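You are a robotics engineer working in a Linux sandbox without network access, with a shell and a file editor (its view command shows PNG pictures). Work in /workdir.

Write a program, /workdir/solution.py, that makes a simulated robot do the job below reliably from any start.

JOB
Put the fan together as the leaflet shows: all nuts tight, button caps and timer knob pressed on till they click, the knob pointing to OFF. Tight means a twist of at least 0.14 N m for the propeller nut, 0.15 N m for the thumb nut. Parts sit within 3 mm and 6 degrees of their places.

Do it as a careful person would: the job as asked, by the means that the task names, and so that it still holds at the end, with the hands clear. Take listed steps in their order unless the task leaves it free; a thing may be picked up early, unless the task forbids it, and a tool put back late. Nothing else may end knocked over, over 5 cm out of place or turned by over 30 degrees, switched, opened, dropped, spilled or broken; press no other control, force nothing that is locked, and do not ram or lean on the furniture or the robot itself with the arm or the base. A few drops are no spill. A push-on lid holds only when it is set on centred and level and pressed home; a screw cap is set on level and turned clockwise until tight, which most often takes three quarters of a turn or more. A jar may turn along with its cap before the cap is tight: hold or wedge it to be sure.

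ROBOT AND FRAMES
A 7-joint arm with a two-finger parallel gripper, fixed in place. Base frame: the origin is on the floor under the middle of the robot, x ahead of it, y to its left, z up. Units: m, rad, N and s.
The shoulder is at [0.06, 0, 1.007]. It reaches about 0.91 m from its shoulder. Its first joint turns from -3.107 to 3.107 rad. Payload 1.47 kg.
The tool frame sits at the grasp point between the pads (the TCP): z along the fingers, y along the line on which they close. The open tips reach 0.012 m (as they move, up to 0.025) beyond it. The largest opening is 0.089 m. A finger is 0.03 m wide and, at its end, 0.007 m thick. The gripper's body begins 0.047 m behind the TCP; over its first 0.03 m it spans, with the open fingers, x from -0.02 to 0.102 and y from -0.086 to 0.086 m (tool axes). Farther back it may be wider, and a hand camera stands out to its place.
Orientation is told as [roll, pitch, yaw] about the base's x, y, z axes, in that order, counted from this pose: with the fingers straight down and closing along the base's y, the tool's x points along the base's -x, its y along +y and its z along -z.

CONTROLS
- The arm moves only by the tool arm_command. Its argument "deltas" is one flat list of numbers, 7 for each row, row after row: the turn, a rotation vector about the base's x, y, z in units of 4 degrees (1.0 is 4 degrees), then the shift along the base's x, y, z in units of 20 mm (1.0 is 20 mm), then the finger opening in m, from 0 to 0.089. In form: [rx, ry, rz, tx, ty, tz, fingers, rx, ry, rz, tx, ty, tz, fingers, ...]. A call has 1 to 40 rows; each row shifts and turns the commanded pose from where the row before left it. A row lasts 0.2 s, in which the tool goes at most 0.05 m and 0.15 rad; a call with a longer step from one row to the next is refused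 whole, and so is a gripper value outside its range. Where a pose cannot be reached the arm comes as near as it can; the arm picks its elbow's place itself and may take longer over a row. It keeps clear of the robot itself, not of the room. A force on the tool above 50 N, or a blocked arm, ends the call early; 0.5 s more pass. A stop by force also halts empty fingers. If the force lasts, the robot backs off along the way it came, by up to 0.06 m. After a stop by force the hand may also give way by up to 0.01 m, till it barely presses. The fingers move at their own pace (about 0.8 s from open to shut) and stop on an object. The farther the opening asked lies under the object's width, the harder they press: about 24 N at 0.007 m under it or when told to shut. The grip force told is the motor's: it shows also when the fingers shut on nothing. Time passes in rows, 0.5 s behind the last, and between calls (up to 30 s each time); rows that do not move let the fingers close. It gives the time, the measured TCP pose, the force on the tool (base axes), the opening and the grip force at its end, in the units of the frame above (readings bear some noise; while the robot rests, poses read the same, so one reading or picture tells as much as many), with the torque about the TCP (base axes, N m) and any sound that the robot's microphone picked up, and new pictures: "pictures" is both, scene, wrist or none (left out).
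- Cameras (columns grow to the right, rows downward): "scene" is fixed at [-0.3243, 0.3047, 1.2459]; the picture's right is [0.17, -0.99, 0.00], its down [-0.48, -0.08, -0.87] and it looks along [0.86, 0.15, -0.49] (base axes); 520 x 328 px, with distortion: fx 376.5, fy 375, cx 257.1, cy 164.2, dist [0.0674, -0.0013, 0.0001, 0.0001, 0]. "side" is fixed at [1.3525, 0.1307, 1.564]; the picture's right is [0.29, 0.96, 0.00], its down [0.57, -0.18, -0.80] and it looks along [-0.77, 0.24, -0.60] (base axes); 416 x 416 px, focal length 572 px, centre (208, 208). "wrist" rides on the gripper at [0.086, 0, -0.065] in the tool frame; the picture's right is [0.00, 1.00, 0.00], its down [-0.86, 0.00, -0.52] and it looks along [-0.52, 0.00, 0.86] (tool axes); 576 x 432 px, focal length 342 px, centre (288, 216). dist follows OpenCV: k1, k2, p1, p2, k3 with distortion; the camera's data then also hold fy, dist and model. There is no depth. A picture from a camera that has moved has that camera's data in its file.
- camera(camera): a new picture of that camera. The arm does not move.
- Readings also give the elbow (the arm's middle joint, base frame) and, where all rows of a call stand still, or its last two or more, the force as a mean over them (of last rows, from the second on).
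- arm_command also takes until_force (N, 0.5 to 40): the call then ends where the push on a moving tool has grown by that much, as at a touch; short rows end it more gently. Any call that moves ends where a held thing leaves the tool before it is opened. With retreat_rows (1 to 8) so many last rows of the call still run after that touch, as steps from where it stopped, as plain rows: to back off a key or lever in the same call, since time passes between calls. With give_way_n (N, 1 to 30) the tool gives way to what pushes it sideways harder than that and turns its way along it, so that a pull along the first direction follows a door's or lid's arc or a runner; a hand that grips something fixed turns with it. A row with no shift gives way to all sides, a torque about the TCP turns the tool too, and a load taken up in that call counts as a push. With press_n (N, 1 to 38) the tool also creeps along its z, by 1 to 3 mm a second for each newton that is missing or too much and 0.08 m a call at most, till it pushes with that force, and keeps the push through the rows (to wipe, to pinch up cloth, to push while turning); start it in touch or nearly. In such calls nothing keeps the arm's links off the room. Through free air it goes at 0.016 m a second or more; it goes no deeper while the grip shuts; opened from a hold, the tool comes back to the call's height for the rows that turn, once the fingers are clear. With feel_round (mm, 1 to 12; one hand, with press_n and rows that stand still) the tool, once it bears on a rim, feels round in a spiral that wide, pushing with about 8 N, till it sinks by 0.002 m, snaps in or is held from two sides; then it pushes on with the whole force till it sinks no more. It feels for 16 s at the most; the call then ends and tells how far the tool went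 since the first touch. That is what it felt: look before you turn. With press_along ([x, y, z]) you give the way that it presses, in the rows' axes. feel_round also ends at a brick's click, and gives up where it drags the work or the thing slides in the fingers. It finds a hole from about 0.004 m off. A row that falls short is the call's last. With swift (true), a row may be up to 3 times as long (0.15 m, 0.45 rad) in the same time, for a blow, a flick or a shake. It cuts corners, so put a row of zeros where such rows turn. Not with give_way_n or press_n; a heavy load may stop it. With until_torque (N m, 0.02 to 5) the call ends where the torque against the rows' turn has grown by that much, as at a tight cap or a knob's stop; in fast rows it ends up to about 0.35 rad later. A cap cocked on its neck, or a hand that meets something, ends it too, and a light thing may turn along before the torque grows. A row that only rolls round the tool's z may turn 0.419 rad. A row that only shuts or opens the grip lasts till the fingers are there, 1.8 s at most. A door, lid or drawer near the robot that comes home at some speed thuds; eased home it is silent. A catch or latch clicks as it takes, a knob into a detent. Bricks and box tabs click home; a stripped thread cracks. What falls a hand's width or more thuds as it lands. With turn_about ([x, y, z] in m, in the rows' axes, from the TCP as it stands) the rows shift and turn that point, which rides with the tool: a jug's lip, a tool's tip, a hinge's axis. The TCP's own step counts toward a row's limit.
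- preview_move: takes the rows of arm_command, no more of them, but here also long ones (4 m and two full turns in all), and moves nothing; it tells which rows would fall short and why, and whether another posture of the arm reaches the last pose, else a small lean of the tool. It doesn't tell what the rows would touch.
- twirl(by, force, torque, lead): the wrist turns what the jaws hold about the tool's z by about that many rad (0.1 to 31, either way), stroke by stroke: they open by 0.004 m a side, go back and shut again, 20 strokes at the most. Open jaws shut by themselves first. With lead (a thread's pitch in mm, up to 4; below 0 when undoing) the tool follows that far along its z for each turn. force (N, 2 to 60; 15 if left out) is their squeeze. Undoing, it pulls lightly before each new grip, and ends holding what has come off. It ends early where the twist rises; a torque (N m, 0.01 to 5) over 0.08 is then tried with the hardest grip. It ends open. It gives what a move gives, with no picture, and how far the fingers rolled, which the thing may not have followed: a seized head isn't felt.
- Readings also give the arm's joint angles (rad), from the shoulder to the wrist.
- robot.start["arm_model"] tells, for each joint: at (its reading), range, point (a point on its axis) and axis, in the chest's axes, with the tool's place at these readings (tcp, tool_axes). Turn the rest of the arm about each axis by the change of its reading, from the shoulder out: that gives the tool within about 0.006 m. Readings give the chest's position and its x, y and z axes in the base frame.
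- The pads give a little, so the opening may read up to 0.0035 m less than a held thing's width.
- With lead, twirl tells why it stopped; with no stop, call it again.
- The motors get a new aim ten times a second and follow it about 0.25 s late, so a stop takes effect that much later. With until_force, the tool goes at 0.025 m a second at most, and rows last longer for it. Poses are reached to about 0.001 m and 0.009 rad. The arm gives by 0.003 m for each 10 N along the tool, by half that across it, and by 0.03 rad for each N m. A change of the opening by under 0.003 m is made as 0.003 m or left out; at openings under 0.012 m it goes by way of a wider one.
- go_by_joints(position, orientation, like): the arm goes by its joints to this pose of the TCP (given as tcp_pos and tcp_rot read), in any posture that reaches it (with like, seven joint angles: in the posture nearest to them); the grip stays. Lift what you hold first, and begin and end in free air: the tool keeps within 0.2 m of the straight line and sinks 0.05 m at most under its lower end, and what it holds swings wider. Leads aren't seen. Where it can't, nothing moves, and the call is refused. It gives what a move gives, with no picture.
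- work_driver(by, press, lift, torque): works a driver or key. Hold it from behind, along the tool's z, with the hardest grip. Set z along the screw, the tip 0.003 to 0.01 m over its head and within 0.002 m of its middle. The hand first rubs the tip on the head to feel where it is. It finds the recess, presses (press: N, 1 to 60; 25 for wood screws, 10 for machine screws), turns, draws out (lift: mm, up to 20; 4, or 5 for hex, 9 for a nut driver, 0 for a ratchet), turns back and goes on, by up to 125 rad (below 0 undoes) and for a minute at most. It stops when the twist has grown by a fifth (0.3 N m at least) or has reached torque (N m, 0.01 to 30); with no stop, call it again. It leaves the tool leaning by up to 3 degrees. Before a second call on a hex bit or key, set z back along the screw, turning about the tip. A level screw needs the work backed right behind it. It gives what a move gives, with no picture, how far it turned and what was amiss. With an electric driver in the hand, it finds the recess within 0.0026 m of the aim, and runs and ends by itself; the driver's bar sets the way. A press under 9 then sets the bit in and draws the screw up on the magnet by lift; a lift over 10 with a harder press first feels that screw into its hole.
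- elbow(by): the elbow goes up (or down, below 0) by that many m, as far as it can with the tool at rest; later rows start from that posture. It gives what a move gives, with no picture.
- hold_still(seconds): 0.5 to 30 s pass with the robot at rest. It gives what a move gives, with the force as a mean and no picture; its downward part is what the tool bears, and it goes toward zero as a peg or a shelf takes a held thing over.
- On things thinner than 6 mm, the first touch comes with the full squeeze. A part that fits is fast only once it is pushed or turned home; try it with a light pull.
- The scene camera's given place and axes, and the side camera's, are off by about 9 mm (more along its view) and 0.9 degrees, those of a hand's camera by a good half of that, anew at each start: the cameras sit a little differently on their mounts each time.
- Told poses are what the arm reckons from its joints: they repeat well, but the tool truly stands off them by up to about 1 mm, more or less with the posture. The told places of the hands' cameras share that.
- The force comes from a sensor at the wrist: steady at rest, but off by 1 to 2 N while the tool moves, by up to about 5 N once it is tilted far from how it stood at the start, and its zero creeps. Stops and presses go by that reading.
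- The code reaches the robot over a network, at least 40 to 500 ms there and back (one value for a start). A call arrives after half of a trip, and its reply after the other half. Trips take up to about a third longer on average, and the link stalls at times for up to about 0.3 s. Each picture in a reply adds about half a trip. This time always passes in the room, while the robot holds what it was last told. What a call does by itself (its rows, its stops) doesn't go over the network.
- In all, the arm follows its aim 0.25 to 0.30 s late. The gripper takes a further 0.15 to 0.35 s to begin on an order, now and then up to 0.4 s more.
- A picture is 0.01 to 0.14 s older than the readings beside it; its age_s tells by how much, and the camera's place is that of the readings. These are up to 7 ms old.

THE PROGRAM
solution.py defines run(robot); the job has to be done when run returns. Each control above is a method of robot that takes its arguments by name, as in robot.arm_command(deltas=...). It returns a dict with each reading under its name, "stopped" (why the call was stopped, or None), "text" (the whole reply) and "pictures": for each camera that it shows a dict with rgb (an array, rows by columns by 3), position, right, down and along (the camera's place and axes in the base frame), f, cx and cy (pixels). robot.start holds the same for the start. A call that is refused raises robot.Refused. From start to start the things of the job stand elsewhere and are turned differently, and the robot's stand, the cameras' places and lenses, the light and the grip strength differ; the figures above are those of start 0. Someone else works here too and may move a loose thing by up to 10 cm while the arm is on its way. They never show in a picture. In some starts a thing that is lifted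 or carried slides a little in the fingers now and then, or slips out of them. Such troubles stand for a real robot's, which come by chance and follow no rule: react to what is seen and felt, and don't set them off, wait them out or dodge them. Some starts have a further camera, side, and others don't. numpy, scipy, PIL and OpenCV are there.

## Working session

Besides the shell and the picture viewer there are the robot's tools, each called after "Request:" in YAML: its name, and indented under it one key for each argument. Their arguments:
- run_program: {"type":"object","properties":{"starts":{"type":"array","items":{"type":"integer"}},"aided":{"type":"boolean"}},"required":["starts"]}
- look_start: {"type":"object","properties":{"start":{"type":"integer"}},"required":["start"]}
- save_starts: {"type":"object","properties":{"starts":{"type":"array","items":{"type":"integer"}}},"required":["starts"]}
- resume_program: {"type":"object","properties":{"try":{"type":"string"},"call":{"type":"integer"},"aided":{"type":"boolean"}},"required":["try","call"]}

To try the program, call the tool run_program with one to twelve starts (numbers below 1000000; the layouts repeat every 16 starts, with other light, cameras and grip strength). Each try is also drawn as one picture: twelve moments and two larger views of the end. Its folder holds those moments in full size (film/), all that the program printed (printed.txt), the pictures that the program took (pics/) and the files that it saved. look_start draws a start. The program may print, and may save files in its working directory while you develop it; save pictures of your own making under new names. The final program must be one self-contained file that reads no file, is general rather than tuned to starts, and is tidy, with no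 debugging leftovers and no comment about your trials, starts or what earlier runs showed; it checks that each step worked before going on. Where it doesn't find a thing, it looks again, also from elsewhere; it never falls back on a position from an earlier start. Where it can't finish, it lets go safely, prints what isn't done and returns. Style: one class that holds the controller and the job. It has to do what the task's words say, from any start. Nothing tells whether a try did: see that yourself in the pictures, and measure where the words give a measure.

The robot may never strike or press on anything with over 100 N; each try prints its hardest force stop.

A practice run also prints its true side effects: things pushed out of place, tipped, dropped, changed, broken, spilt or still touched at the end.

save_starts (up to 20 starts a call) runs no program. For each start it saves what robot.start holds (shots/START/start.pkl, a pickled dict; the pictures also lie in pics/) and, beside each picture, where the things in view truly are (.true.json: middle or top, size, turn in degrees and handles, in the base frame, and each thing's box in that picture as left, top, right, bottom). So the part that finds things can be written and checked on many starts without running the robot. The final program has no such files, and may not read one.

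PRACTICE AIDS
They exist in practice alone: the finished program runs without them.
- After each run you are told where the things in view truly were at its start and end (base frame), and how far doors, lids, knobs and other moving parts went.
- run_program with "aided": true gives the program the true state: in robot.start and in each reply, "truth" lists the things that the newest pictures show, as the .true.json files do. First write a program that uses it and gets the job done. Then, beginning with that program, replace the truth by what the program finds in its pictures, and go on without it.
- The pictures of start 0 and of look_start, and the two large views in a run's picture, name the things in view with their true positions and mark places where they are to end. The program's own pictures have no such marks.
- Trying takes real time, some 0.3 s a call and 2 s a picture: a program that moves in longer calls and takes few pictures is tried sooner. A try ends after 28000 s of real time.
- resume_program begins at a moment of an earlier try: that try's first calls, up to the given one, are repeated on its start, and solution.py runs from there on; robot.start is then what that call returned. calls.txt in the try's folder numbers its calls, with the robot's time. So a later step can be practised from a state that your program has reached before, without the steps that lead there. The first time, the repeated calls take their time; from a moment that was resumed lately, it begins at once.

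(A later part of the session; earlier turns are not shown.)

```bash
cd /workdir; sed -n 420,840p dev/sol.py
```

```text
        return self.fit(view, lambda values: self.placed(outline, values), pose, leeway, **options)

    def fit_part(self, kind, view, pose, close):
        leeway = (0.002, 0.002, 1e-5, 0.03 if kind == "grille" else 1e-5)
        return self.fit_pose(view, self.part_outline(kind, view, pose, close), pose, leeway)

    # --------------------------------------------------------------- the housing

    def on_housing(self, x, y, z=0.0):
        return self.placed(np.array([[x, y, z, 0, 0, 0]]), self.housing)[0, :3]

    def in_housing_frame(self, point):
        return (np.asarray(point[:2]) - self.housing[:2]) @ self.hand_axes(self.housing[3], 0)[:2, :2]

    def teal_spot(self):
        """Where the largest teal patch of the scene camera's picture lies, as a list of one place or none."""
        picture = self.robot.camera(camera="scene")["pictures"]["scene"]
        hsv = cv2.cvtColor(cv2.GaussianBlur(picture["rgb"], (0, 0), 1.2), cv2.COLOR_RGB2HSV)
        mask = cv2.morphologyEx(cv2.inRange(hsv, (78, 90, 35), (100, 255, 255)), cv2.MORPH_CLOSE, np.ones((5, 5)))
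        count, _, stats, middles = cv2.connectedComponentsWithStats(mask)
        if count < 2:
            return []
        pixel = (middles[1 + stats[1:, 4].argmax()] - [picture["cx"], picture["cy"]]) / picture["f"]
        ray = np.r_[pixel, 1] @ np.array([picture["right"], picture["down"], picture["along"]])
        spot = picture["position"] + ray * (self.table + 0.05 - picture["position"][2]) / min(ray[2], -0.05)
        return [spot[:2]] if np.linalg.norm(spot - self.shoulder) < 1.0 else []

    def find_housing(self):
        """Looks down from high up: where it was last seen or seems to be, then all round."""
        spots = [] if self.housing is None else [self.housing[:2]]
        spots += self.teal_spot()
        spots += [self.shoulder[:2] + 0.58 * np.array([np.cos(a), np.sin(a)]) for a in np.arange(0, 2.2, 0.35)]
        outline = self.housing_outline()
        for spot in spots:
            pose = np.r_[spot, self.table + HOUSING_HEIGHT, 0]
            view = self.look_at(pose[:3], self.outward(spot), CAMERA_TILT, 0.31)
            pose = self.search(view, outline, pose, 0.16, np.arange(-np.pi, np.pi, 0.05), 0.003)
            pose, share = self.fit_pose(view, outline, pose, (0.01, 0.01, 0.01, 0.05), reaches=(6, 4, 2.5, 2))
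            if share > 0.6:
                self.housing = pose
                return view
        raise RuntimeError("the fan housing was not found")

    def calibrate(self, first_view):
        """Views the housing from several sides. That tells its pose and how the camera sits on the hand."""
        views = [first_view]
        for x, swing, lean, distance in ((0.0, 1.6, 0.1, 0.24), (0.09, 0.8, 0.3, 0.17), (0.03, 0, CAMERA_TILT, 0.22),
                                         (0.09, -0.8, 0.3, 0.17), (0.02, -1.6, 0.1, 0.24)):
            point = self.on_housing(x, 0)
            views.append(self.look_at(point, self.outward(point) + swing, lean, distance))
        self.solve_mount(views)

    def solve_mount(self, views):
        outline = self.housing_outline()
        poses, marks = [], []
        for view in views:
            pose = self.search(view, outline, self.housing, 0.025, (-0.025, 0, 0.025))
            pose, share = self.fit_pose(view, outline, pose, (0.01, 0.01, 0.01, 0.05), reaches=(6, 4, 2.5, 2), least=0.4)
            if share > 0.55:
                poses.append(pose)
                marks.append((view, *self.edges(view, self.placed(outline, pose), 2)[:3]))
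        if len(marks) < len(views) - 1:
            raise RuntimeError("the views of the housing do not agree")

        def misses(values):
            points = self.placed(outline, values[6:10])[:, :3]
            return np.concatenate([((self.project(view, points + play, values[:6]) - target) * normal).sum(1)[found]
                                   for play, (view, target, normal, found) in zip(values[10:].reshape(-1, 3), marks)])

        values = prior = np.r_[np.zeros(6), np.median(poses, axis=0), np.zeros(3 * len(marks))]
        leeway = np.r_[[0.004] * 3, [0.008] * 3, [1] * 4, [0.0004] * 3 * len(marks)]
        weight = 1.0
        for scale in (3, 1, 0.4, 0.4):
            values = least_squares(lambda v: np.r_[weight * misses(v), (v - prior) / leeway], values,
                                   x_scale=0.001, max_nfev=4).x
            weight = 1 / np.sqrt(1 + (misses(values) / scale) ** 2)
        self.mount, self.housing = values[:6], values[6:10]
        self.table = self.housing[2] - HOUSING_HEIGHT

    def track_housing(self, view):
        """Follows a small shift of the housing. Tells whether the view shows it clearly."""
        outline = self.housing_outline()
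        starts = (self.housing, self.search(view, outline, self.housing, 0.015, (-0.03, 0, 0.03)))
        pose, share = max((self.fit_pose(view, outline, start, (0.002, 0.002, 1e-5, 0.01), least=0.2) for start in starts),
                          key=lambda result: result[1])
        if share > 0.55:
            self.housing = pose
        return share > 0.55

    def check_housing(self):
        """Brings the housing's pose up to date from straight above it."""
        for _ in range(2):
            point = self.on_housing(0.03, 0)
            if self.track_housing(self.look_at(point, self.outward(point), CAMERA_TILT, 0.22)):
                return
            self.find_housing()
            self.housing[2] = self.table + HOUSING_HEIGHT
        raise RuntimeError("the fan housing is not seen clearly")

    # ----------------------------------------------------------- the loose parts

    def face(self, kind, view, pose, shares):
        """The colour of a part's round face at each of these shares of its radius."""
        shape = SHAPES[kind]
        rings = np.multiply.outer(shares, self.circle(0, 0, 0, shape.radius, 180)[:, :3]) + pose[:3] + shape.top * UP
        return np.median(self.sample(view["image"], self.project(view, rings)), axis=1) + 1

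    def pointer(self, view, pose):
        """The direction of the knob's white line, or None if the face shows no such line."""
        middle = pose[:3] + SHAPES["knob"].top * UP
        spokes = self.circle(0, 0, 0, 1, 90)[:, None]
        across = np.arange(-8, 9)[:, None] * 0.0005
        strips = [self.sample(view["image"], self.project(view, middle + radius * spokes[..., :3] + across * spokes[..., 3:]))
                  for radius in np.arange(4, 14) * 0.001]
        light = np.log(np.mean(strips, axis=3) + 5)
        ridge = np.median(light[..., 5:-5] - np.maximum(light[..., :-10], light[..., 10:]), axis=0)
        spoke, side = np.unravel_index(ridge.argmax(), ridge.shape)
        if ridge.max() < 0.2:
            return None
        sides = np.vstack([self.line((-0.006, y), (0.006, y), 0, 24) for y in (-0.0016, 0.0016)])
        reach = 0.0014 * view["f"] / np.linalg.norm(middle - view["origin"])
        x, y, _, *tangent = spokes[spoke, 0]
        bar = np.r_[middle + 0.009 * np.array([x, y, 0]) + across[side + 5] * tangent, np.arctan2(y, x)]
        return self.fit_pose(view, sides, bar, (0.001, 0.001, 1e-5, 0.2), reaches=[reach] * 3)[0][3]

    def has_colour(self, kind, view, pose):
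        for red, green, blue in self.face(kind, view, pose, (0.6, 0.82)):
            tints = np.array([red - blue, green - (red + blue) / 2]) * 3 / (red + green + blue)
            if not all(low < tint < high for tint, (low, high) in zip(tints, COLOURS[SHAPES[kind].colour])):
                return False
        return True

    def looks_like(self, kind, view, pose):
        """Whether a loose part has its colour, the knob its line and a thumb nut its dark bore."""
        if not self.has_colour(kind, view, pose):
            return False
        if kind == "thumb nut":
            bore, head = self.face(kind, view, pose, (0.08, 0.6)).mean(axis=1)
            return bore < 0.85 * head
        return kind != "knob" or self.pointer(view, pose) is not None

    def on_open_table(self, view, point):
        """Whether point lies between the table's edge and the leaflet, neither under the housing nor hidden by it."""
        origin = view["origin"]
        crossing = origin + (point - origin) * (origin[2] - self.housing[2]) / (origin[2] - point[2])
        places = np.array([self.in_housing_frame(p) for p in (point, crossing)])
        return -0.29 < places[0, 1] < 0.125 and (np.abs(places - [0.0275, 0]) > [0.1175, 0.09]).any(axis=1).all()

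    def sightings(self, view, centre, span):
        """The loose things that a view shows on the table within span of centre."""
        origin, level = self.camera_pose(view)[0], self.table + 0.018
        edge_map = self.edge_map(view, np.r_[centre[:2], level], span + 0.02, 0.001)
        found = []
        for kind, shape in SHAPES.items():
            scale = (origin[2] - level) / (origin[2] - self.table - shape.top)
            rings = [self.circle(0, 0, 0, scale * radius, count) for radius, count in ((shape.radius, 48), (shape.bore, 24))
                     if radius]
            score = self.match(edge_map, np.vstack(rings))
            peaks = (score > (0.45 if shape.colour == "dark" else 0.65)) & (score == cv2.dilate(score, np.ones((5, 5))))
            for point, share in zip(origin + (edge_map["grid"][peaks] - origin) / scale, score[peaks]):
                pose = np.r_[point[:2], self.table, 0]
                if not (self.on_open_table(view, point) and self.looks_like(kind, view, pose)):
                    continue
                if kind == "grille":
                    pose = self.search(view, self.grille_outline(), pose, 0.004, np.arange(-0.8, 0.8, 0.04))
                if kind in FITTINGS:
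                    pose, share = self.fit_part(kind, view, pose, close=False)
                if share > shape.proof:
                    found.append(dict(kind=kind, pose=pose, score=share, range=np.linalg.norm(point - origin)))
        kept = []
        for thing in sorted(found, key=lambda thing: (thing["kind"] != "grille", -thing["score"])):
            if not any(self.overlap(thing, other) for other in kept):
                kept.append(thing)
        return kept

    @staticmethod
    def overlap(thing, other):
        girth = max(0.08 if t["kind"] == "grille" else SHAPES[t["kind"]].girth for t in (thing, other))
        return np.linalg.norm(thing["pose"][:2] - other["pose"][:2]) < girth

    def note(self, view, centre, span):
        """Adds a view's sightings to the things known, and gives those that it showed."""
        seen = []
        for thing in self.sightings(view, centre, span):
            for known in self.things:
                if known["kind"] == thing["kind"] and np.linalg.norm((known["pose"] - thing["pose"])[:2]) < 0.016:
                    known["score"] += thing["score"]
                    if thing["range"] < max(known["range"], 0.28):
                        known.update(pose=thing["pose"], range=thing["range"])
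                    seen.append(known)
                    break
            else:
                self.things.append(thing)
                seen.append(thing)
        return seen

    def forget(self, thing):
        self.things = [other for other in self.things if other is not thing]

    def survey(self):
        """Looks over the table round the housing, each time from other sides. Gives the views and their middles."""
        swing = (0.0, 0.7, -0.7)[self.surveys % 3]
        self.surveys += 1
        self.things, views = [], []
        self.set_grip(0.089)
        for x, y in ((0.29, -0.05), (0.19, -0.19), (0.0, -0.19), (-0.18, -0.15), (-0.19, 0.02)):
            point = self.on_housing(x, y, -HOUSING_HEIGHT)
            views.append((self.look_at(point, self.outward(point) + swing, CAMERA_TILT, 0.32), point))
            self.note(*views[-1], 0.22)
        return views

    # -------------------------------------------------------------- fallen parts

    @staticmethod
    def drums(kind):
        """A small round part as a stack of cylinders from its top down: radius, lower and upper end."""
        shape = SHAPES[kind]
        return np.c_[shape.rims, [shape.top] + [height for _, height in shape.rims[:-1]]]

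    def resting_height(self, kind, tilt):
        """How high the middle of a part's top cylinder lies over the table when the part is tipped by tilt."""
        drums = self.drums(kind)
        ends = np.c_[drums[:, 1], np.r_[SHAPES[kind].height, drums[1:, 2]]] - drums[0, 1:].mean()
        return (drums[:, :1] * np.sin(tilt) - ends * np.cos(tilt)).max()

    def resting_outline(self, kind, view, spot, tilt, turn):
        """The edges in sight of a part whose top is tipped by tilt towards turn, cast on the level of spot."""
        drums, bore, axes = self.drums(kind), SHAPES[kind].bore, self.hand_axes(turn, -tilt)
        origin = self.camera_pose(view)[0]
        foot = np.r_[spot[:2], self.table + self.resting_height(kind, tilt)] - drums[0, 1:].mean() * axes[:, 2]
        eye = (origin - foot) @ axes
        side = np.array([-eye[1], eye[0]]) / np.hypot(*eye[:2])
        rings = [(radius, z) for radius, *ends in drums for z in ends] + [(bore or SOCKET, 0), (bore, drums[0, 2])]
        points = np.vstack([self.circle(0, 0, z, radius, int(4000 * radius)) for radius, z in rings if radius]
                           + [(*way * radius * side, z, 0, 0, 1) for radius, low, high in drums for way in (-1, 1)
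                              for z in np.arange(low + 0.001, high, 0.001)])
        rays = points[:, None, :3] + np.arange(1, 40, 2)[:, None] * 0.001 * eye / np.linalg.norm(eye)
        across, along = np.hypot(rays[..., :1], rays[..., 1:2]), rays[..., 2:]
        points = points[~((across < drums[:, 0] - 2e-4) & (along > drums[:, 1]) & (along < drums[:, 2])).any(axis=(1, 2))]
        rays = np.array([points[:, :3], points[:, :3] + 1e-4 * points[:, 3:]]) @ axes.T + foot - origin
        cast, ahead = origin + rays * (spot[2] - origin[2]) / rays[..., 2:]
        outline = np.c_[cast - spot, (ahead - cast) / (np.linalg.norm(ahead - cast, axis=1, keepdims=True) + 1e-12)]
        return outline[np.unique(np.round(outline[:, :2] / 0.0014), axis=0, return_index=True)[1]]

    def best_rest(self, kind, views, spot, span, turns):
        """The way of resting near spot that explains most of the views' edges."""
        spot = np.r_[spot[:2], self.table + 0.011]
        maps = [self.edge_map(view, spot, span + 0.03, 0.001, sharp=True) for view in views]
        grid, rests = maps[0]["grid"][30:-30, 30:-30], []
        ways = [(tilt, turn) for tilt in (1.17, np.pi / 2) for turn in np.arange(turns) * 2 * np.pi / turns]
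        for tilt, turn in ways + [(0.0, 0.0)] + [(np.pi, 0.0)] * (kind != "spacer"):
            outlines = [self.resting_outline(kind, view, spot, tilt, turn) for view in views]
            counts = [len(outline) for outline in outlines]
            shares = np.average(list(map(self.match, maps, outlines)), axis=0, weights=counts)[30:-30, 30:-30]
            cell = np.unravel_index(shares.argmax(), shares.shape)
            rests.append(Rest((shares[cell] - 0.42) * np.mean(counts), shares[cell], tilt, turn, *grid[cell][:2]))
        return max(rests)

    def rests_in_colour(self, kind, view, rest):
        pose = np.array([rest.x, rest.y, self.table + self.resting_height(kind, rest.tilt) - SHAPES[kind].top])
        too_light = SHAPES[kind].colour == "dark" and self.face(kind, view, pose, (0.6,)).mean() > 110
        return self.has_colour(kind, view, pose) and not too_light

    def suspects(self, kind, views):
        """The spots where the survey's views show something like the part in any position, the likeliest first."""
        taken, rests = [], []
        for x, y, turn, *halves, radius, top in self.obstacles(kinds=[step.kind for step in STEPS[len(self.done):]]):
            rim = self.circle(0, 0, 0, radius, 16)
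            rim[:, :2] += np.sign(rim[:, :2]) * halves
            taken.append(np.vstack([self.placed(rim, (x, y, z, turn))[:, :3] for z in (self.table, top)]))
        for view, centre in views:
            for corners in taken:
                self.hide(view, self.project(view, corners))
            for shift in np.mgrid[-0.15:0.2:0.1, -0.15:0.2:0.1].reshape(2, -1).T:
                rest = self.best_rest(kind, [view], centre[:2] + shift, 0.05, 24)
                if (rest.share > 0.42 and self.rests_in_colour(kind, view, rest)
                        and self.on_open_table(view, np.array([rest.x, rest.y, self.table + 0.02]))):
                    rests.append(rest)
        spots = []
        for rest in sorted(rests, reverse=True):
            if len(spots) < 3 and all(np.linalg.norm(spot - rest[-2:]) > 0.012 for spot in spots + self.searched):
                spots.append(np.array(rest[-2:]))
        self.searched += spots
        return spots

    def study(self, kind, spot, span):
        """Looks at a spot from above and from two sides. Tells how the part rests there, or None."""
        self.set_grip(0.089)
        point = np.r_[spot, self.table]
        views = [self.look_at(point, self.outward(spot) + swing, lean, distance)
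                 for swing, lean, distance in ((0, CAMERA_TILT, 0.235), (0.8, 0.05, 0.26), (-0.8, 0.05, 0.26))]
        views = views[:1] + [view for view in views[1:] if self.on_open_table(view, point)]
        rest = self.best_rest(kind, views, spot, span, 48)
        in_colour = np.mean([self.rests_in_colour(kind, view, rest) for view in views]) >= 0.5
        return rest if rest.share > 0.45 and in_colour else None

    def low_offset(self, kind, lean):
        """The point of the table under the finger tips' middle when they all but touch it."""
        return -self.tip_length(FITTINGS[kind].width) * UP - (0.0015 + 0.015 * abs(np.sin(lean))) * self.hand_axes(0, lean)[2]

    def turn_up(self, kind, rest):
        """Grips a fallen part across its axis, tips it up by leaning the hand, and sets it down in the clear.
        One that lies awkwardly is only moved there. Gives the new spot and the way that its top was left to lean."""
        foot = np.array([rest.x, rest.y, self.table])
        thing, outward = dict(kind=kind, pose=np.r_[foot, 0]), self.outward(foot)
        blocks, choices = self.obstacles(thing), []
        for lean in (TIP_FROM, 0.0, 0.2, 0.4):
            turns = rest.turn + np.array([0] if lean == TIP_FROM else [0, np.pi])
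            swings = SWINGS if rest.tilt > 3 else self.wrap(turns - outward)
            rooms = self.room(kind, foot, lean, outward + swings, blocks, self.low_offset(kind, lean))
            merits = np.minimum(rooms, 0.008) - (abs(swings) > 2.5) - 0.0005 * abs(swings) - 0.01 * (lean + 0.3)
            choices.append((merits.max(), outward + swings[merits.argmax()], lean))
        merit, heading, lean = max(choices)
        offset = self.low_offset(kind, lean)
        if merit < -0.5:
            raise RuntimeError(f"the fallen {kind} is out of reach")
        self.hover_open(kind, foot, heading, lean)
        self.descend(offset, foot, heading, lean)
        self.send(self.shut_on(kind) + self.pause())
        if not self.holds(kind):
            self.let_go(kind)
            return foot[:2], None
        turn = 0 if rest.tilt > 3 else rest.turn - heading
        self.load = dict(kind=kind, offset=offset, lean=lean, heading=heading, source=thing)
        lean = TIP_TO if lean == TIP_FROM else lean
        offset, choices = self.low_offset(kind, lean), []
        for spot in [self.on_housing(x, y, -HOUSING_HEIGHT) for x in np.arange(-0.1, 0.33, 0.02) for y in (-0.15, -0.19)]:
            headings = self.outward(spot) + np.array([-1.4, 1.4])
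            merits = np.minimum(self.room(kind, spot, lean, headings, blocks, offset), 0.03)
            choices.append((merits.max() - 0.02 * np.linalg.norm(spot - foot), headings[merits.argmax()], *spot))
        _, heading, *spot = max(choices)
        self.hover(offset, spot, heading, lean)
        if self.descend(offset, np.array(spot), heading, lean) > 0.015:
            raise RuntimeError(f"the {kind} could not be set down")
        self.let_go(kind)
        self.rise()
        return np.array(spot[:2]), heading + turn

    def stand_up(self, kind, spot):
        """Turns the part at spot until it stands upright. Tells whether it does.
        The two ends of a lying cylinder look alike, so the way it was last set down decides which is its top."""
        towards = None
        for attempt in range(8):
            rest = self.study(kind, spot, 0.045 if attempt else 0.015)
            if rest is None:
                break
            if rest.tilt == 0:
                pose = np.array([rest.x, rest.y, self.table, 0])
                self.things.append(dict(kind=kind, pose=pose, score=1, range=1, studied=True))
                return True
            if towards is not None and len(SHAPES[kind].rims) == 1 and np.cos(rest.turn - towards) < 0:
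                rest = rest._replace(turn=rest.turn + np.pi)
            spot, towards = self.turn_up(kind, rest)
        return False

    # ------------------------------------------------------------------ planning

    def obstacles(self, but=None, kinds=SHAPES):
        """Upright blocks with round corners: x, y, turn, half length, half width, corner radius, top."""
        blocks = [(*self.on_housing(0.0275, 0)[:2], self.housing[3], 0.103, 0.076, 0.015, self.housing[2])]
        for step in STEPS[3:]:
            shape = SHAPES[step.kind]
            girth, top = (shape.girth, shape.height + FITTINGS[step.kind].home) if step in self.done else (0.003, 0.018)
            if step is not but and (step in self.done or step.kind != "grille"):
                blocks.append((*self.on_housing(step.x, step.y)[:2], 0, 0, 0, girth, self.housing[2] + top))
        for thing in (thing for thing in self.things if thing["kind"] in kinds):
            x, y, z, turn = thing["pose"]
            if not (isinstance(but, dict) and np.linalg.norm(but["pose"][:2] - (x, y)) < 0.015):
                blocks.append((x, y, 0, 0, 0, SHAPES[thing["kind"]].girth, z + SHAPES[thing["kind"]].height))
                if thing["kind"] == "grille":
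                    blocks.append((x, y, turn, 0.075, 0.075, 0.01, z + 0.014))
        return np.array(blocks)

    def room(self, kind, foot, lean, headings, blocks, offset=None):
        """For each heading, the room round the open hand when it is at a part; -1 where the arm does not reach."""
        offset = self.foot_in_hand(kind, lean) if offset is None else offset
        points = self.hand_points(FITTINGS[kind].width + FINGER_ROOM)
        c, s = np.cos(blocks[:, 2]), np.sin(blocks[:, 2])
        rooms = []
        for heading in headings:
            axes = self.hand_axes(heading, lean)
            tcp = foot - axes @ offset
            raised = tcp + (self.table + TRAVEL_HEIGHT - foot[2]) * UP
            x, y, z = (tcp + points @ axes.T).T[:, :, None]
            dx, dy = x - blocks[:, 0], y - blocks[:, 1]
            beside = np.hypot(np.maximum(np.abs(dx * c + dy * s) - blocks[:, 3], 0),
                              np.maximum(np.abs(dy * c - dx * s) - blocks[:, 4], 0)) - blocks[:, 5]
            reaches = self.spare_reach(tcp, axes) > 0.008 and self.spare_reach(raised, axes) > 0.002
            rooms.append(np.maximum(beside, z - blocks[:, 6]).min() if reaches else -1.0)
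        return np.array(rooms)

    def seat(self, step, height):
        return self.on_housing(step.x, step.y, height)

    def sweep(self, step, lean):
        """The headings, from the outward one to either side, that the hand can take at a step's place."""
        foot = self.seat(step, FITTINGS[step.kind].home)
        headings = self.outward(foot) + SWINGS
        in_well = foot[2] < self.housing[2] - 0.001
        clear = self.room(step.kind, foot, lean, headings, self.obstacles(step)) > (-0.5 if in_well else 0)
        runs = np.cumsum(~clear)
        return headings[clear & (runs == np.bincount(runs, clear).argmax())]

    def working_lean(self, step):
        """The lean that gives long strokes at a step's place. An upright hand rolls fastest."""
        return max(LEANS, key=lambda lean: len(self.sweep(step, lean)) * (1.1 - lean if lean else 2))

    def plan_grasp(self, step, thing):
        """The heading and the smallest lean that leave room at the part and also serve at its place."""
        foot, blocks = thing["pose"][:3], self.obstacles(thing)
        headings = self.outward(foot) + SWINGS
        wanted = 17 if FITTINGS[step.kind].pitch else 8
        choices = []
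        for lean in LEANS:
            sweep = self.sweep(step, lean)
            if len(sweep) < 3:
                continue
            merit = np.minimum(self.room(step.kind, foot, lean, headings, blocks), 0.008)
            merit -= 0.015 * lean + 0.0005 * np.abs(SWINGS) + 0.001 * max(wanted - len(sweep), 0)
            for place, heading in self.blocked:
                if np.linalg.norm(place - foot) < 0.02:
```

```bash
cd /workdir; sed -n 840,1240p dev/sol.py
```

```text
                if np.linalg.norm(place - foot) < 0.02:
                    merit -= 0.02 * (np.abs(headings - heading) < 0.5)
            choices.append((merit.max(), headings[merit.argmax()], lean))
        if not choices or max(choices)[0] < -0.5:
            raise RuntimeError(f"the {step.kind} is out of reach")
        return max(choices)[1:]

    # ------------------------------------------------------ picking and placing

    def holds(self, kind):
        return -0.0045 < self.now["opening"] - FITTINGS[kind].width < 0.003

    def shut_on(self, kind):
        return self.pause(1, FITTINGS[kind].width - 0.009)

    def open_from(self, kind):
        return self.pause(1, FITTINGS[kind].width + FINGER_ROOM)

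    def hover_open(self, kind, foot, heading, lean):
        """Goes over a part with the fingers open for it. Gives the place in the hand that its foot is to have."""
        offset = self.foot_in_hand(kind, lean)
        self.rise()
        self.grip = FITTINGS[kind].width + FINGER_ROOM
        self.hover(offset, foot, heading, lean)
        return offset

    def candidate(self, kind):
        """The likeliest known part of a kind. If there is none, the table is searched, also for a fallen one."""
        def known():
            return [thing for thing in self.things if thing["kind"] == kind]

        if not known():
            views = self.survey()
            for spot in self.suspects(kind, views) if SHAPES[kind].rims and not known() else []:
                if self.stand_up(kind, spot):
                    break
        if not known():
            raise RuntimeError(f"the {kind} was not found")
        return max(known(), key=lambda thing: thing["score"])

    def still_there(self, thing):
        """Takes a new look at a thing from above, and a second one out of the hand's shadow if it does not show.
        One that has fallen is stood up. One that has gone is forgotten, and whatever else shows is noted."""
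        view, kind, before = self.look(), thing["kind"], thing["pose"]
        if SHAPES[kind].rims and "studied" not in thing:
            rest = self.best_rest(kind, [view], before, 0.012, 24)
            if rest.tilt and rest.share > 0.45:
                self.forget(thing)
                self.stand_up(kind, before[:2])
                return False
        if any(other is thing for other in self.note(view, before, 0.07)):
            return True
        view = self.look_at(before[:3], self.outward(before), CAMERA_TILT, 0.3)
        if any(other is thing for other in self.note(view, before, 0.07)):
            return True
        self.forget(thing)
        for other in self.note(view, before, 0.13):
            if other["kind"] == kind:
                other["score"] += thing["score"]
        return False

    def seen_close(self, thing):
        """A last look from just over a thing. It may be hidden from there, so it is only doubted once."""
        view, kind = self.look(), thing["kind"]
        pose, share = self.fit_part(kind, view, thing["pose"], close=True)
        if share > 0.5 and np.linalg.norm((pose - thing["pose"])[:2]) < 0.003 and self.looks_like(kind, view, pose):
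            thing["pose"] = pose
            return True
        thing["doubts"] = thing.get("doubts", 0) + 1
        return thing["doubts"] > 1

    def pick(self, step):
        kind = step.kind
        for _ in range(6):
            thing = self.candidate(kind)
            heading, lean = self.plan_grasp(step, thing)
            self.hover_open(kind, thing["pose"], heading, lean)
            if not self.still_there(thing):
                continue
            heading, lean = self.plan_grasp(step, thing)
            offset = self.foot_in_hand(kind, lean)
            if abs(heading - self.heading) + abs(lean - self.lean) > 0.05:
                self.hover(offset, thing["pose"], heading, lean)
            short = self.descend(offset, thing["pose"][:3] + 0.035 * UP, heading, lean)
            if short < 0.003 and not self.seen_close(thing):
                continue
            if short > 0.003 or self.descend(offset, thing["pose"][:3], heading, lean) > 0.0025:
                self.blocked.append((thing["pose"][:3], heading))
                continue
            self.send(self.shut_on(kind) + self.pause())
            if self.holds(kind):
                tcp, axes = self.measured()
                self.load = dict(kind=kind, offset=(thing["pose"][:3] - tcp) @ axes * [1, 0, 1], lean=lean,
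                                 turn=thing["pose"][3] - heading, source=thing, heading=heading)
                self.rise()
                if self.holds(kind):
                    self.forget(thing)
                    return
                self.load = None
            self.send(self.open_from(kind))
        raise RuntimeError(f"the {kind} could not be picked up")

    def measure_load(self, view):
        """Finds how the part really lies between the fingers. It may have slid or tipped there."""
        load = self.load
        kind, foot, frame = load["kind"], self.where(load["offset"]), self.hand_axes(self.heading, 0)
        pose = np.r_[foot, self.heading + load["turn"]]
        outline = self.part_outline(kind, view, pose, close=True)
        tilt = self.lean - load["lean"]

        def model(values):
            turn = frame @ self.hand_axes(0, tilt + values[3]) @ self.hand_axes(load["turn"] + values[4], 0)
            return np.c_[outline[:, :3] @ turn.T + foot + frame @ values[:3], outline[:, 3:] @ turn.T]

        leeway = (0.002, 0.001, 0.002, 0.035, 0.03 if kind == "grille" else 1e-5)
        fits = [self.fit(view, model, (x, 0, z, 0, 0), leeway, (6, 4, 2.5, 2), 0.4)
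                for x in np.arange(-2, 3) * 0.003 for z in np.arange(-2, 2) * 0.003]
        values, share = max(fits, key=lambda result: result[1] - 25 * np.linalg.norm(result[0][:3]))
        if share < 0.42:
            raise RuntimeError(f"the {kind} does not lie straight in the fingers")
        load["offset"] = load["offset"] + frame @ values[:3] @ self.axes
        load["lean"] -= values[3]
        load["turn"] += values[4]
        girth = 0.12 if kind == "grille" else SHAPES[kind].girth + 0.002
        self.hide(view, self.project(view, np.vstack([self.circle(*foot[:2], foot[2] + z, girth, 24)[:, :3]
                                                      for z in (0, SHAPES[kind].top)])))

    def placing_heading(self, step):
        sweep = self.sweep(step, self.load["lean"])
        if not len(sweep):
            raise RuntimeError(f"the place of the {step.kind} is out of reach")
        if FITTINGS[step.kind].pitch:
            return sweep[-1]
        if step.kind == "grille":
            return sweep.mean() + self.wrap(self.housing[3] - self.load["turn"] - sweep.mean(), np.pi / 2)
        foot = self.seat(step, FITTINGS[step.kind].home)
        room = self.room(step.kind, foot, self.load["lean"], sweep, self.obstacles(step))
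        return sweep[np.argmax(np.minimum(room, 0.01) - 0.001 * np.abs(sweep - self.outward(foot)))]

    def check_load(self):
        if not self.holds(self.load["kind"]):
            kind, self.load = self.load["kind"], None
            raise RuntimeError(f"the {kind} slipped out of the fingers")

    def set_on(self, step):
        """Carries the part to its place and slides it on. The fingers keep hold of it."""
        kind, load = step.kind, self.load
        for _ in range(2):
            self.hover(load["offset"], self.seat(step, 0), self.placing_heading(step), load["lean"])
            self.check_load()
            view = self.look()
            self.measure_load(view)
            if kind == "grille" or self.track_housing(view):
                break
            self.check_housing()
        heading, seat = self.placing_heading(step), self.seat(step, FITTINGS[kind].on)
        self.descend(load["offset"], self.seat(step, 0.026), heading, load["lean"])
        load["free"] = self.now["force"][2]
        self.check_load()
        self.sync()
        self.descend(load["offset"], seat - 0.002 * UP, heading, load["lean"])

        def gap():
            return self.where(load["offset"])[2] - seat[2]

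        for force, options in ((8, {}), (10, {"feel_round": 4})):
            if gap() > 0.002:
                self.press(force, **options)
                self.check_load()
        if gap() > 0.003:
            self.measure_load(self.look())
        if not -0.015 < gap() < 0.003:
            raise RuntimeError(f"the {kind} did not go on")

    def let_go(self, kind):
        self.load = None
        self.send(self.open_from(kind) + self.pause())

    def release(self, step):
        """Empties the fingers. A part that is still being carried is set down where it came from."""
        load = self.load
        if load and self.holds(step.kind):
            self.hover(load["offset"], load["source"]["pose"], load["heading"], load["lean"])
            self.descend(load["offset"], load["source"]["pose"][:3] - 0.002 * UP)
            self.things.append(load["source"])
        if 0 < self.grip < FITTINGS[step.kind].width:
            self.let_go(step.kind)

    def height_on_place(self, step, view):
        """The height of the part's foot over the housing, or None if the view does not show it at its place."""
        fitting, fits = FITTINGS[step.kind], []
        for height in np.arange(fitting.home, fitting.on + 0.011, 0.003):
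            pose = np.r_[self.seat(step, height), self.housing[3]]
            outline = self.part_outline(step.kind, view, pose, close=True)
            pose, share = self.fit_pose(view, outline, pose, (3e-4, 3e-4, 0.003, 1e-3))
            centred = np.linalg.norm((pose[:3] - self.seat(step, 0))[:2]) < 0.003
            if share > 0.6 and centred and self.has_colour(step.kind, view, pose):
                fits.append((share, pose[2] - self.housing[2]))
        return max(fits)[1] if fits else None

    def inspect(self, step):
        """Looks aslant at a step's place, from several sides if in doubt. Gives the part's height there, if any,
        and whether the step is done: the part was felt or heard to go home, and is not seen to sit wrong."""
        fitting, found = FITTINGS[step.kind], None
        for swing in (0.0, 0.7, -0.7):
            top = self.seat(step, max(fitting.home + SHAPES[step.kind].top, 0))
            heading = self.outward(top) + swing
            side = self.hand_axes(heading, 0)[:, 1]
            side *= np.copysign(0.09, side @ (self.on_housing(0.03, 0) - top))
            view = self.look_at(top + side, heading, CAMERA_TILT, 0.19)
            if not self.track_housing(view):
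                self.check_housing()
                continue
            height = self.height_on_place(step, view)
            if height is None:
                continue
            found = height
            if not self.fast and fitting.on > fitting.home:
                break
            if abs(height - fitting.home) < 0.003 and (step.kind != "knob" or abs(self.off_error(step, view)) < 0.07):
                return height, True
        return found, self.fast and found is None

    # ---------------------------------------------------- turning and pressing

    def holds_fast(self):
        """A light pull on the part in the fingers: does it resist?"""
        start, origin = self.tcp, np.zeros(3)
        for lift in np.arange(1, 6) * 0.001:
            self.send(self.path(origin, start + lift * UP))
            if self.now["force"][2] < self.load["free"] - 2.5:
                self.send(self.path(origin, start))
                return True
        return False

    def start_thread(self, step):
        """Gives the nut its first turn before the fingers let go of it."""
        load = self.load
        foot = self.tcp + self.axes @ load["offset"]
        self.send(self.path(load["offset"], foot, self.sweep(step, load["lean"])[0], load["lean"]),
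                  press_n=4, press_along=[0, 0, -1])
        self.check_load()
        if step.kind == "propeller nut" and not self.holds_fast():
            raise RuntimeError(f"the thread of the {step.kind} did not catch")

    def regrip(self, step, foot, heading, lean):
        """Opens, swings round the part to heading and shuts on it again. Gives the foot's place in the hand."""
        offset = self.foot_in_hand(step.kind, lean)
        rows = self.open_from(step.kind) + self.path(offset, foot, self.heading, lean)
        stopped = self.send(rows + self.path(offset, foot, heading, lean) + self.shut_on(step.kind))
        if stopped or not self.holds(step.kind):
            raise RuntimeError(f"the fingers lost the {step.kind}")
        return offset

    def twist(self, foot):
        """The torque with which the part resists being turned clockwise."""
        return self.now["ft_torque"][2] + np.cross(self.now["tcp_pos"] - foot, self.now["force"])[2]

    def come_down(self, step, height, heading, lean):
        """Brings the open fingers down round the part at its place."""
        foot = self.seat(step, height)
        offset = self.hover_open(step.kind, foot, heading, lean)
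        if self.descend(offset, foot, heading, lean) > 0.003:
            raise RuntimeError(f"the fingers do not get round the {step.kind}")

    def screw_down(self, step, height):
        """Runs a nut down in strokes about its own axis until it is tight."""
        fitting, lean = FITTINGS[step.kind], self.working_lean(step)
        sweep, height = self.sweep(step, lean), np.clip(height, fitting.home, fitting.on)
        self.come_down(step, height, sweep[-1], lean)
        lead = (sweep[-1] - sweep[0]) * fitting.pitch / (2 * np.pi)
        for _ in range(int(1.7 * (fitting.on - fitting.home) / lead) + 3):
            offset = self.regrip(step, self.seat(step, height), sweep[-1], lean)
            foot = self.seat(step, height - lead)
            rows = self.path(offset, foot, self.heading, lean) + self.path(offset, foot, sweep[0], lean)
            stopped = self.send(rows, until_torque=0.15)
            height = max(height - lead * (sweep[-1] - self.heading) / (sweep[-1] - sweep[0]), fitting.home)
            if stopped and self.tighten(step, self.seat(step, height), sweep, lean):
                self.fast = True
                return
        raise RuntimeError(f"the {step.kind} did not get tight")

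    def tighten(self, step, foot, sweep, lean):
        """Turns on in small steps, and tells whether the twist came to be enough."""
        offset = self.regrip(step, foot, sweep[-1], lean)
        twists = [0.0]
        for heading in sweep[-2::-1][:16]:
            self.send(self.path(offset, foot, heading, lean))
            twists.append(self.twist(foot))
            if np.mean(twists[-2:]) > TIGHT or twists[-1] > 1.25 * TIGHT:
                return True
        return np.mean(sorted(twists)[-3:]) > 0.9 * TIGHT

    def off_error(self, step, view):
        """The turn that takes the knob's line to OFF, or NaN if the line is not seen."""
        direction = self.pointer(view, self.seat(step, FITTINGS["knob"].on))
        return np.nan if direction is None else self.wrap(self.housing[3] + OFF - direction)

    def point_to_off(self, step):
        """Turns the knob on its post until its line points to OFF."""
        lean, height = self.working_lean(step), FITTINGS["knob"].on
        sweep, foot = self.sweep(step, lean), self.seat(step, height)
        offset = self.foot_in_hand("knob", lean)
        self.come_down(step, height, sweep.mean(), lean)
        for turn in range(12):
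            error = self.off_error(step, self.look())
            if abs(error) < 0.03:
                return
            if np.isnan(error):
                self.send(self.path(offset, foot, sweep[[0, -1][turn % 2]], lean))
                continue
            half = np.clip(error, sweep[0] - sweep[-1], sweep[-1] - sweep[0]) / 2
            self.regrip(step, foot, sweep.mean() - half, lean)
            self.send(self.path(offset, foot, sweep.mean() + half, lean))
            self.let_go("knob")
        raise RuntimeError("the knob does not point to OFF")

    def click_home(self, step):
        """Presses on the part's top with the shut finger tips until it clicks."""
        top = self.seat(step, FITTINGS[step.kind].on + SHAPES[step.kind].height)
        heading, over = self.outward(top), np.r_[top[:2], self.table + TRAVEL_HEIGHT]
        for lean in LEANS:
            axes, offset = self.hand_axes(heading, lean), np.array([-0.014 if lean else 0, 0, -self.tip_length(0)])
            if self.spare_reach(over - axes @ offset, axes) > 0.008:
                break
        self.hover(offset, top, heading, lean)
        self.set_grip(0.0)
        self.descend(offset, top - 0.003 * UP, heading, lean)
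        for force in (22, 28, 36):
            if not self.fast:
                self.press(force, SLANT)
        self.rise()
        self.sync()
        if not self.fast:
            raise RuntimeError(f"the {step.kind} did not click")

    # ------------------------------------------------------------------- the job

    def bring(self, step):
        """Fetches a part and sets it on. A nut gets its first turn and a cap a press while the fingers hold it."""
        fitting = FITTINGS[step.kind]
        self.pick(step)
        self.set_on(step)
        if fitting.pitch:
            self.start_thread(step)
        elif fitting is CAP:
            self.press(16, SLANT)
        self.fast |= fitting.on == fitting.home
        self.let_go(step.kind)

    def fasten(self, step, height):
        if step.kind == "knob":
            self.point_to_off(step)
        if FITTINGS[step.kind].pitch:
            self.screw_down(step, height)
        elif not self.fast:
            self.click_home(step)

    def do_step(self, step):
        """Acts and looks in turns. What the look at the place shows decides what is done next.
        A part that was just let go there but is not recognised may sit cocked; fastening sets it straight."""
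        height, self.fast, self.searched = None, False, []
        for _ in range(ROUNDS):
            brought = False
            try:
                if height is None:
                    self.bring(step)
                    brought = True
                else:
                    self.fasten(step, height)
            except RuntimeError as trouble:
                print(trouble)
            self.release(step)
            height, done = self.inspect(step)
            if done:
                return
            if brought and height is None:
                height = FITTINGS[step.kind].on
        raise RuntimeError(f"the {step.kind} is not home")

    def assemble(self):
        try:
            self.calibrate(self.find_housing())
            self.survey()
            for step in STEPS:
                self.do_step(step)
                self.done.append(step)
        except RuntimeError as trouble:
            print("Not done:", ", ".join(step.kind for step in STEPS if step not in self.done), "-", trouble)
        self.rise()


def run(robot):
    FanAssembler(robot).assemble()
```

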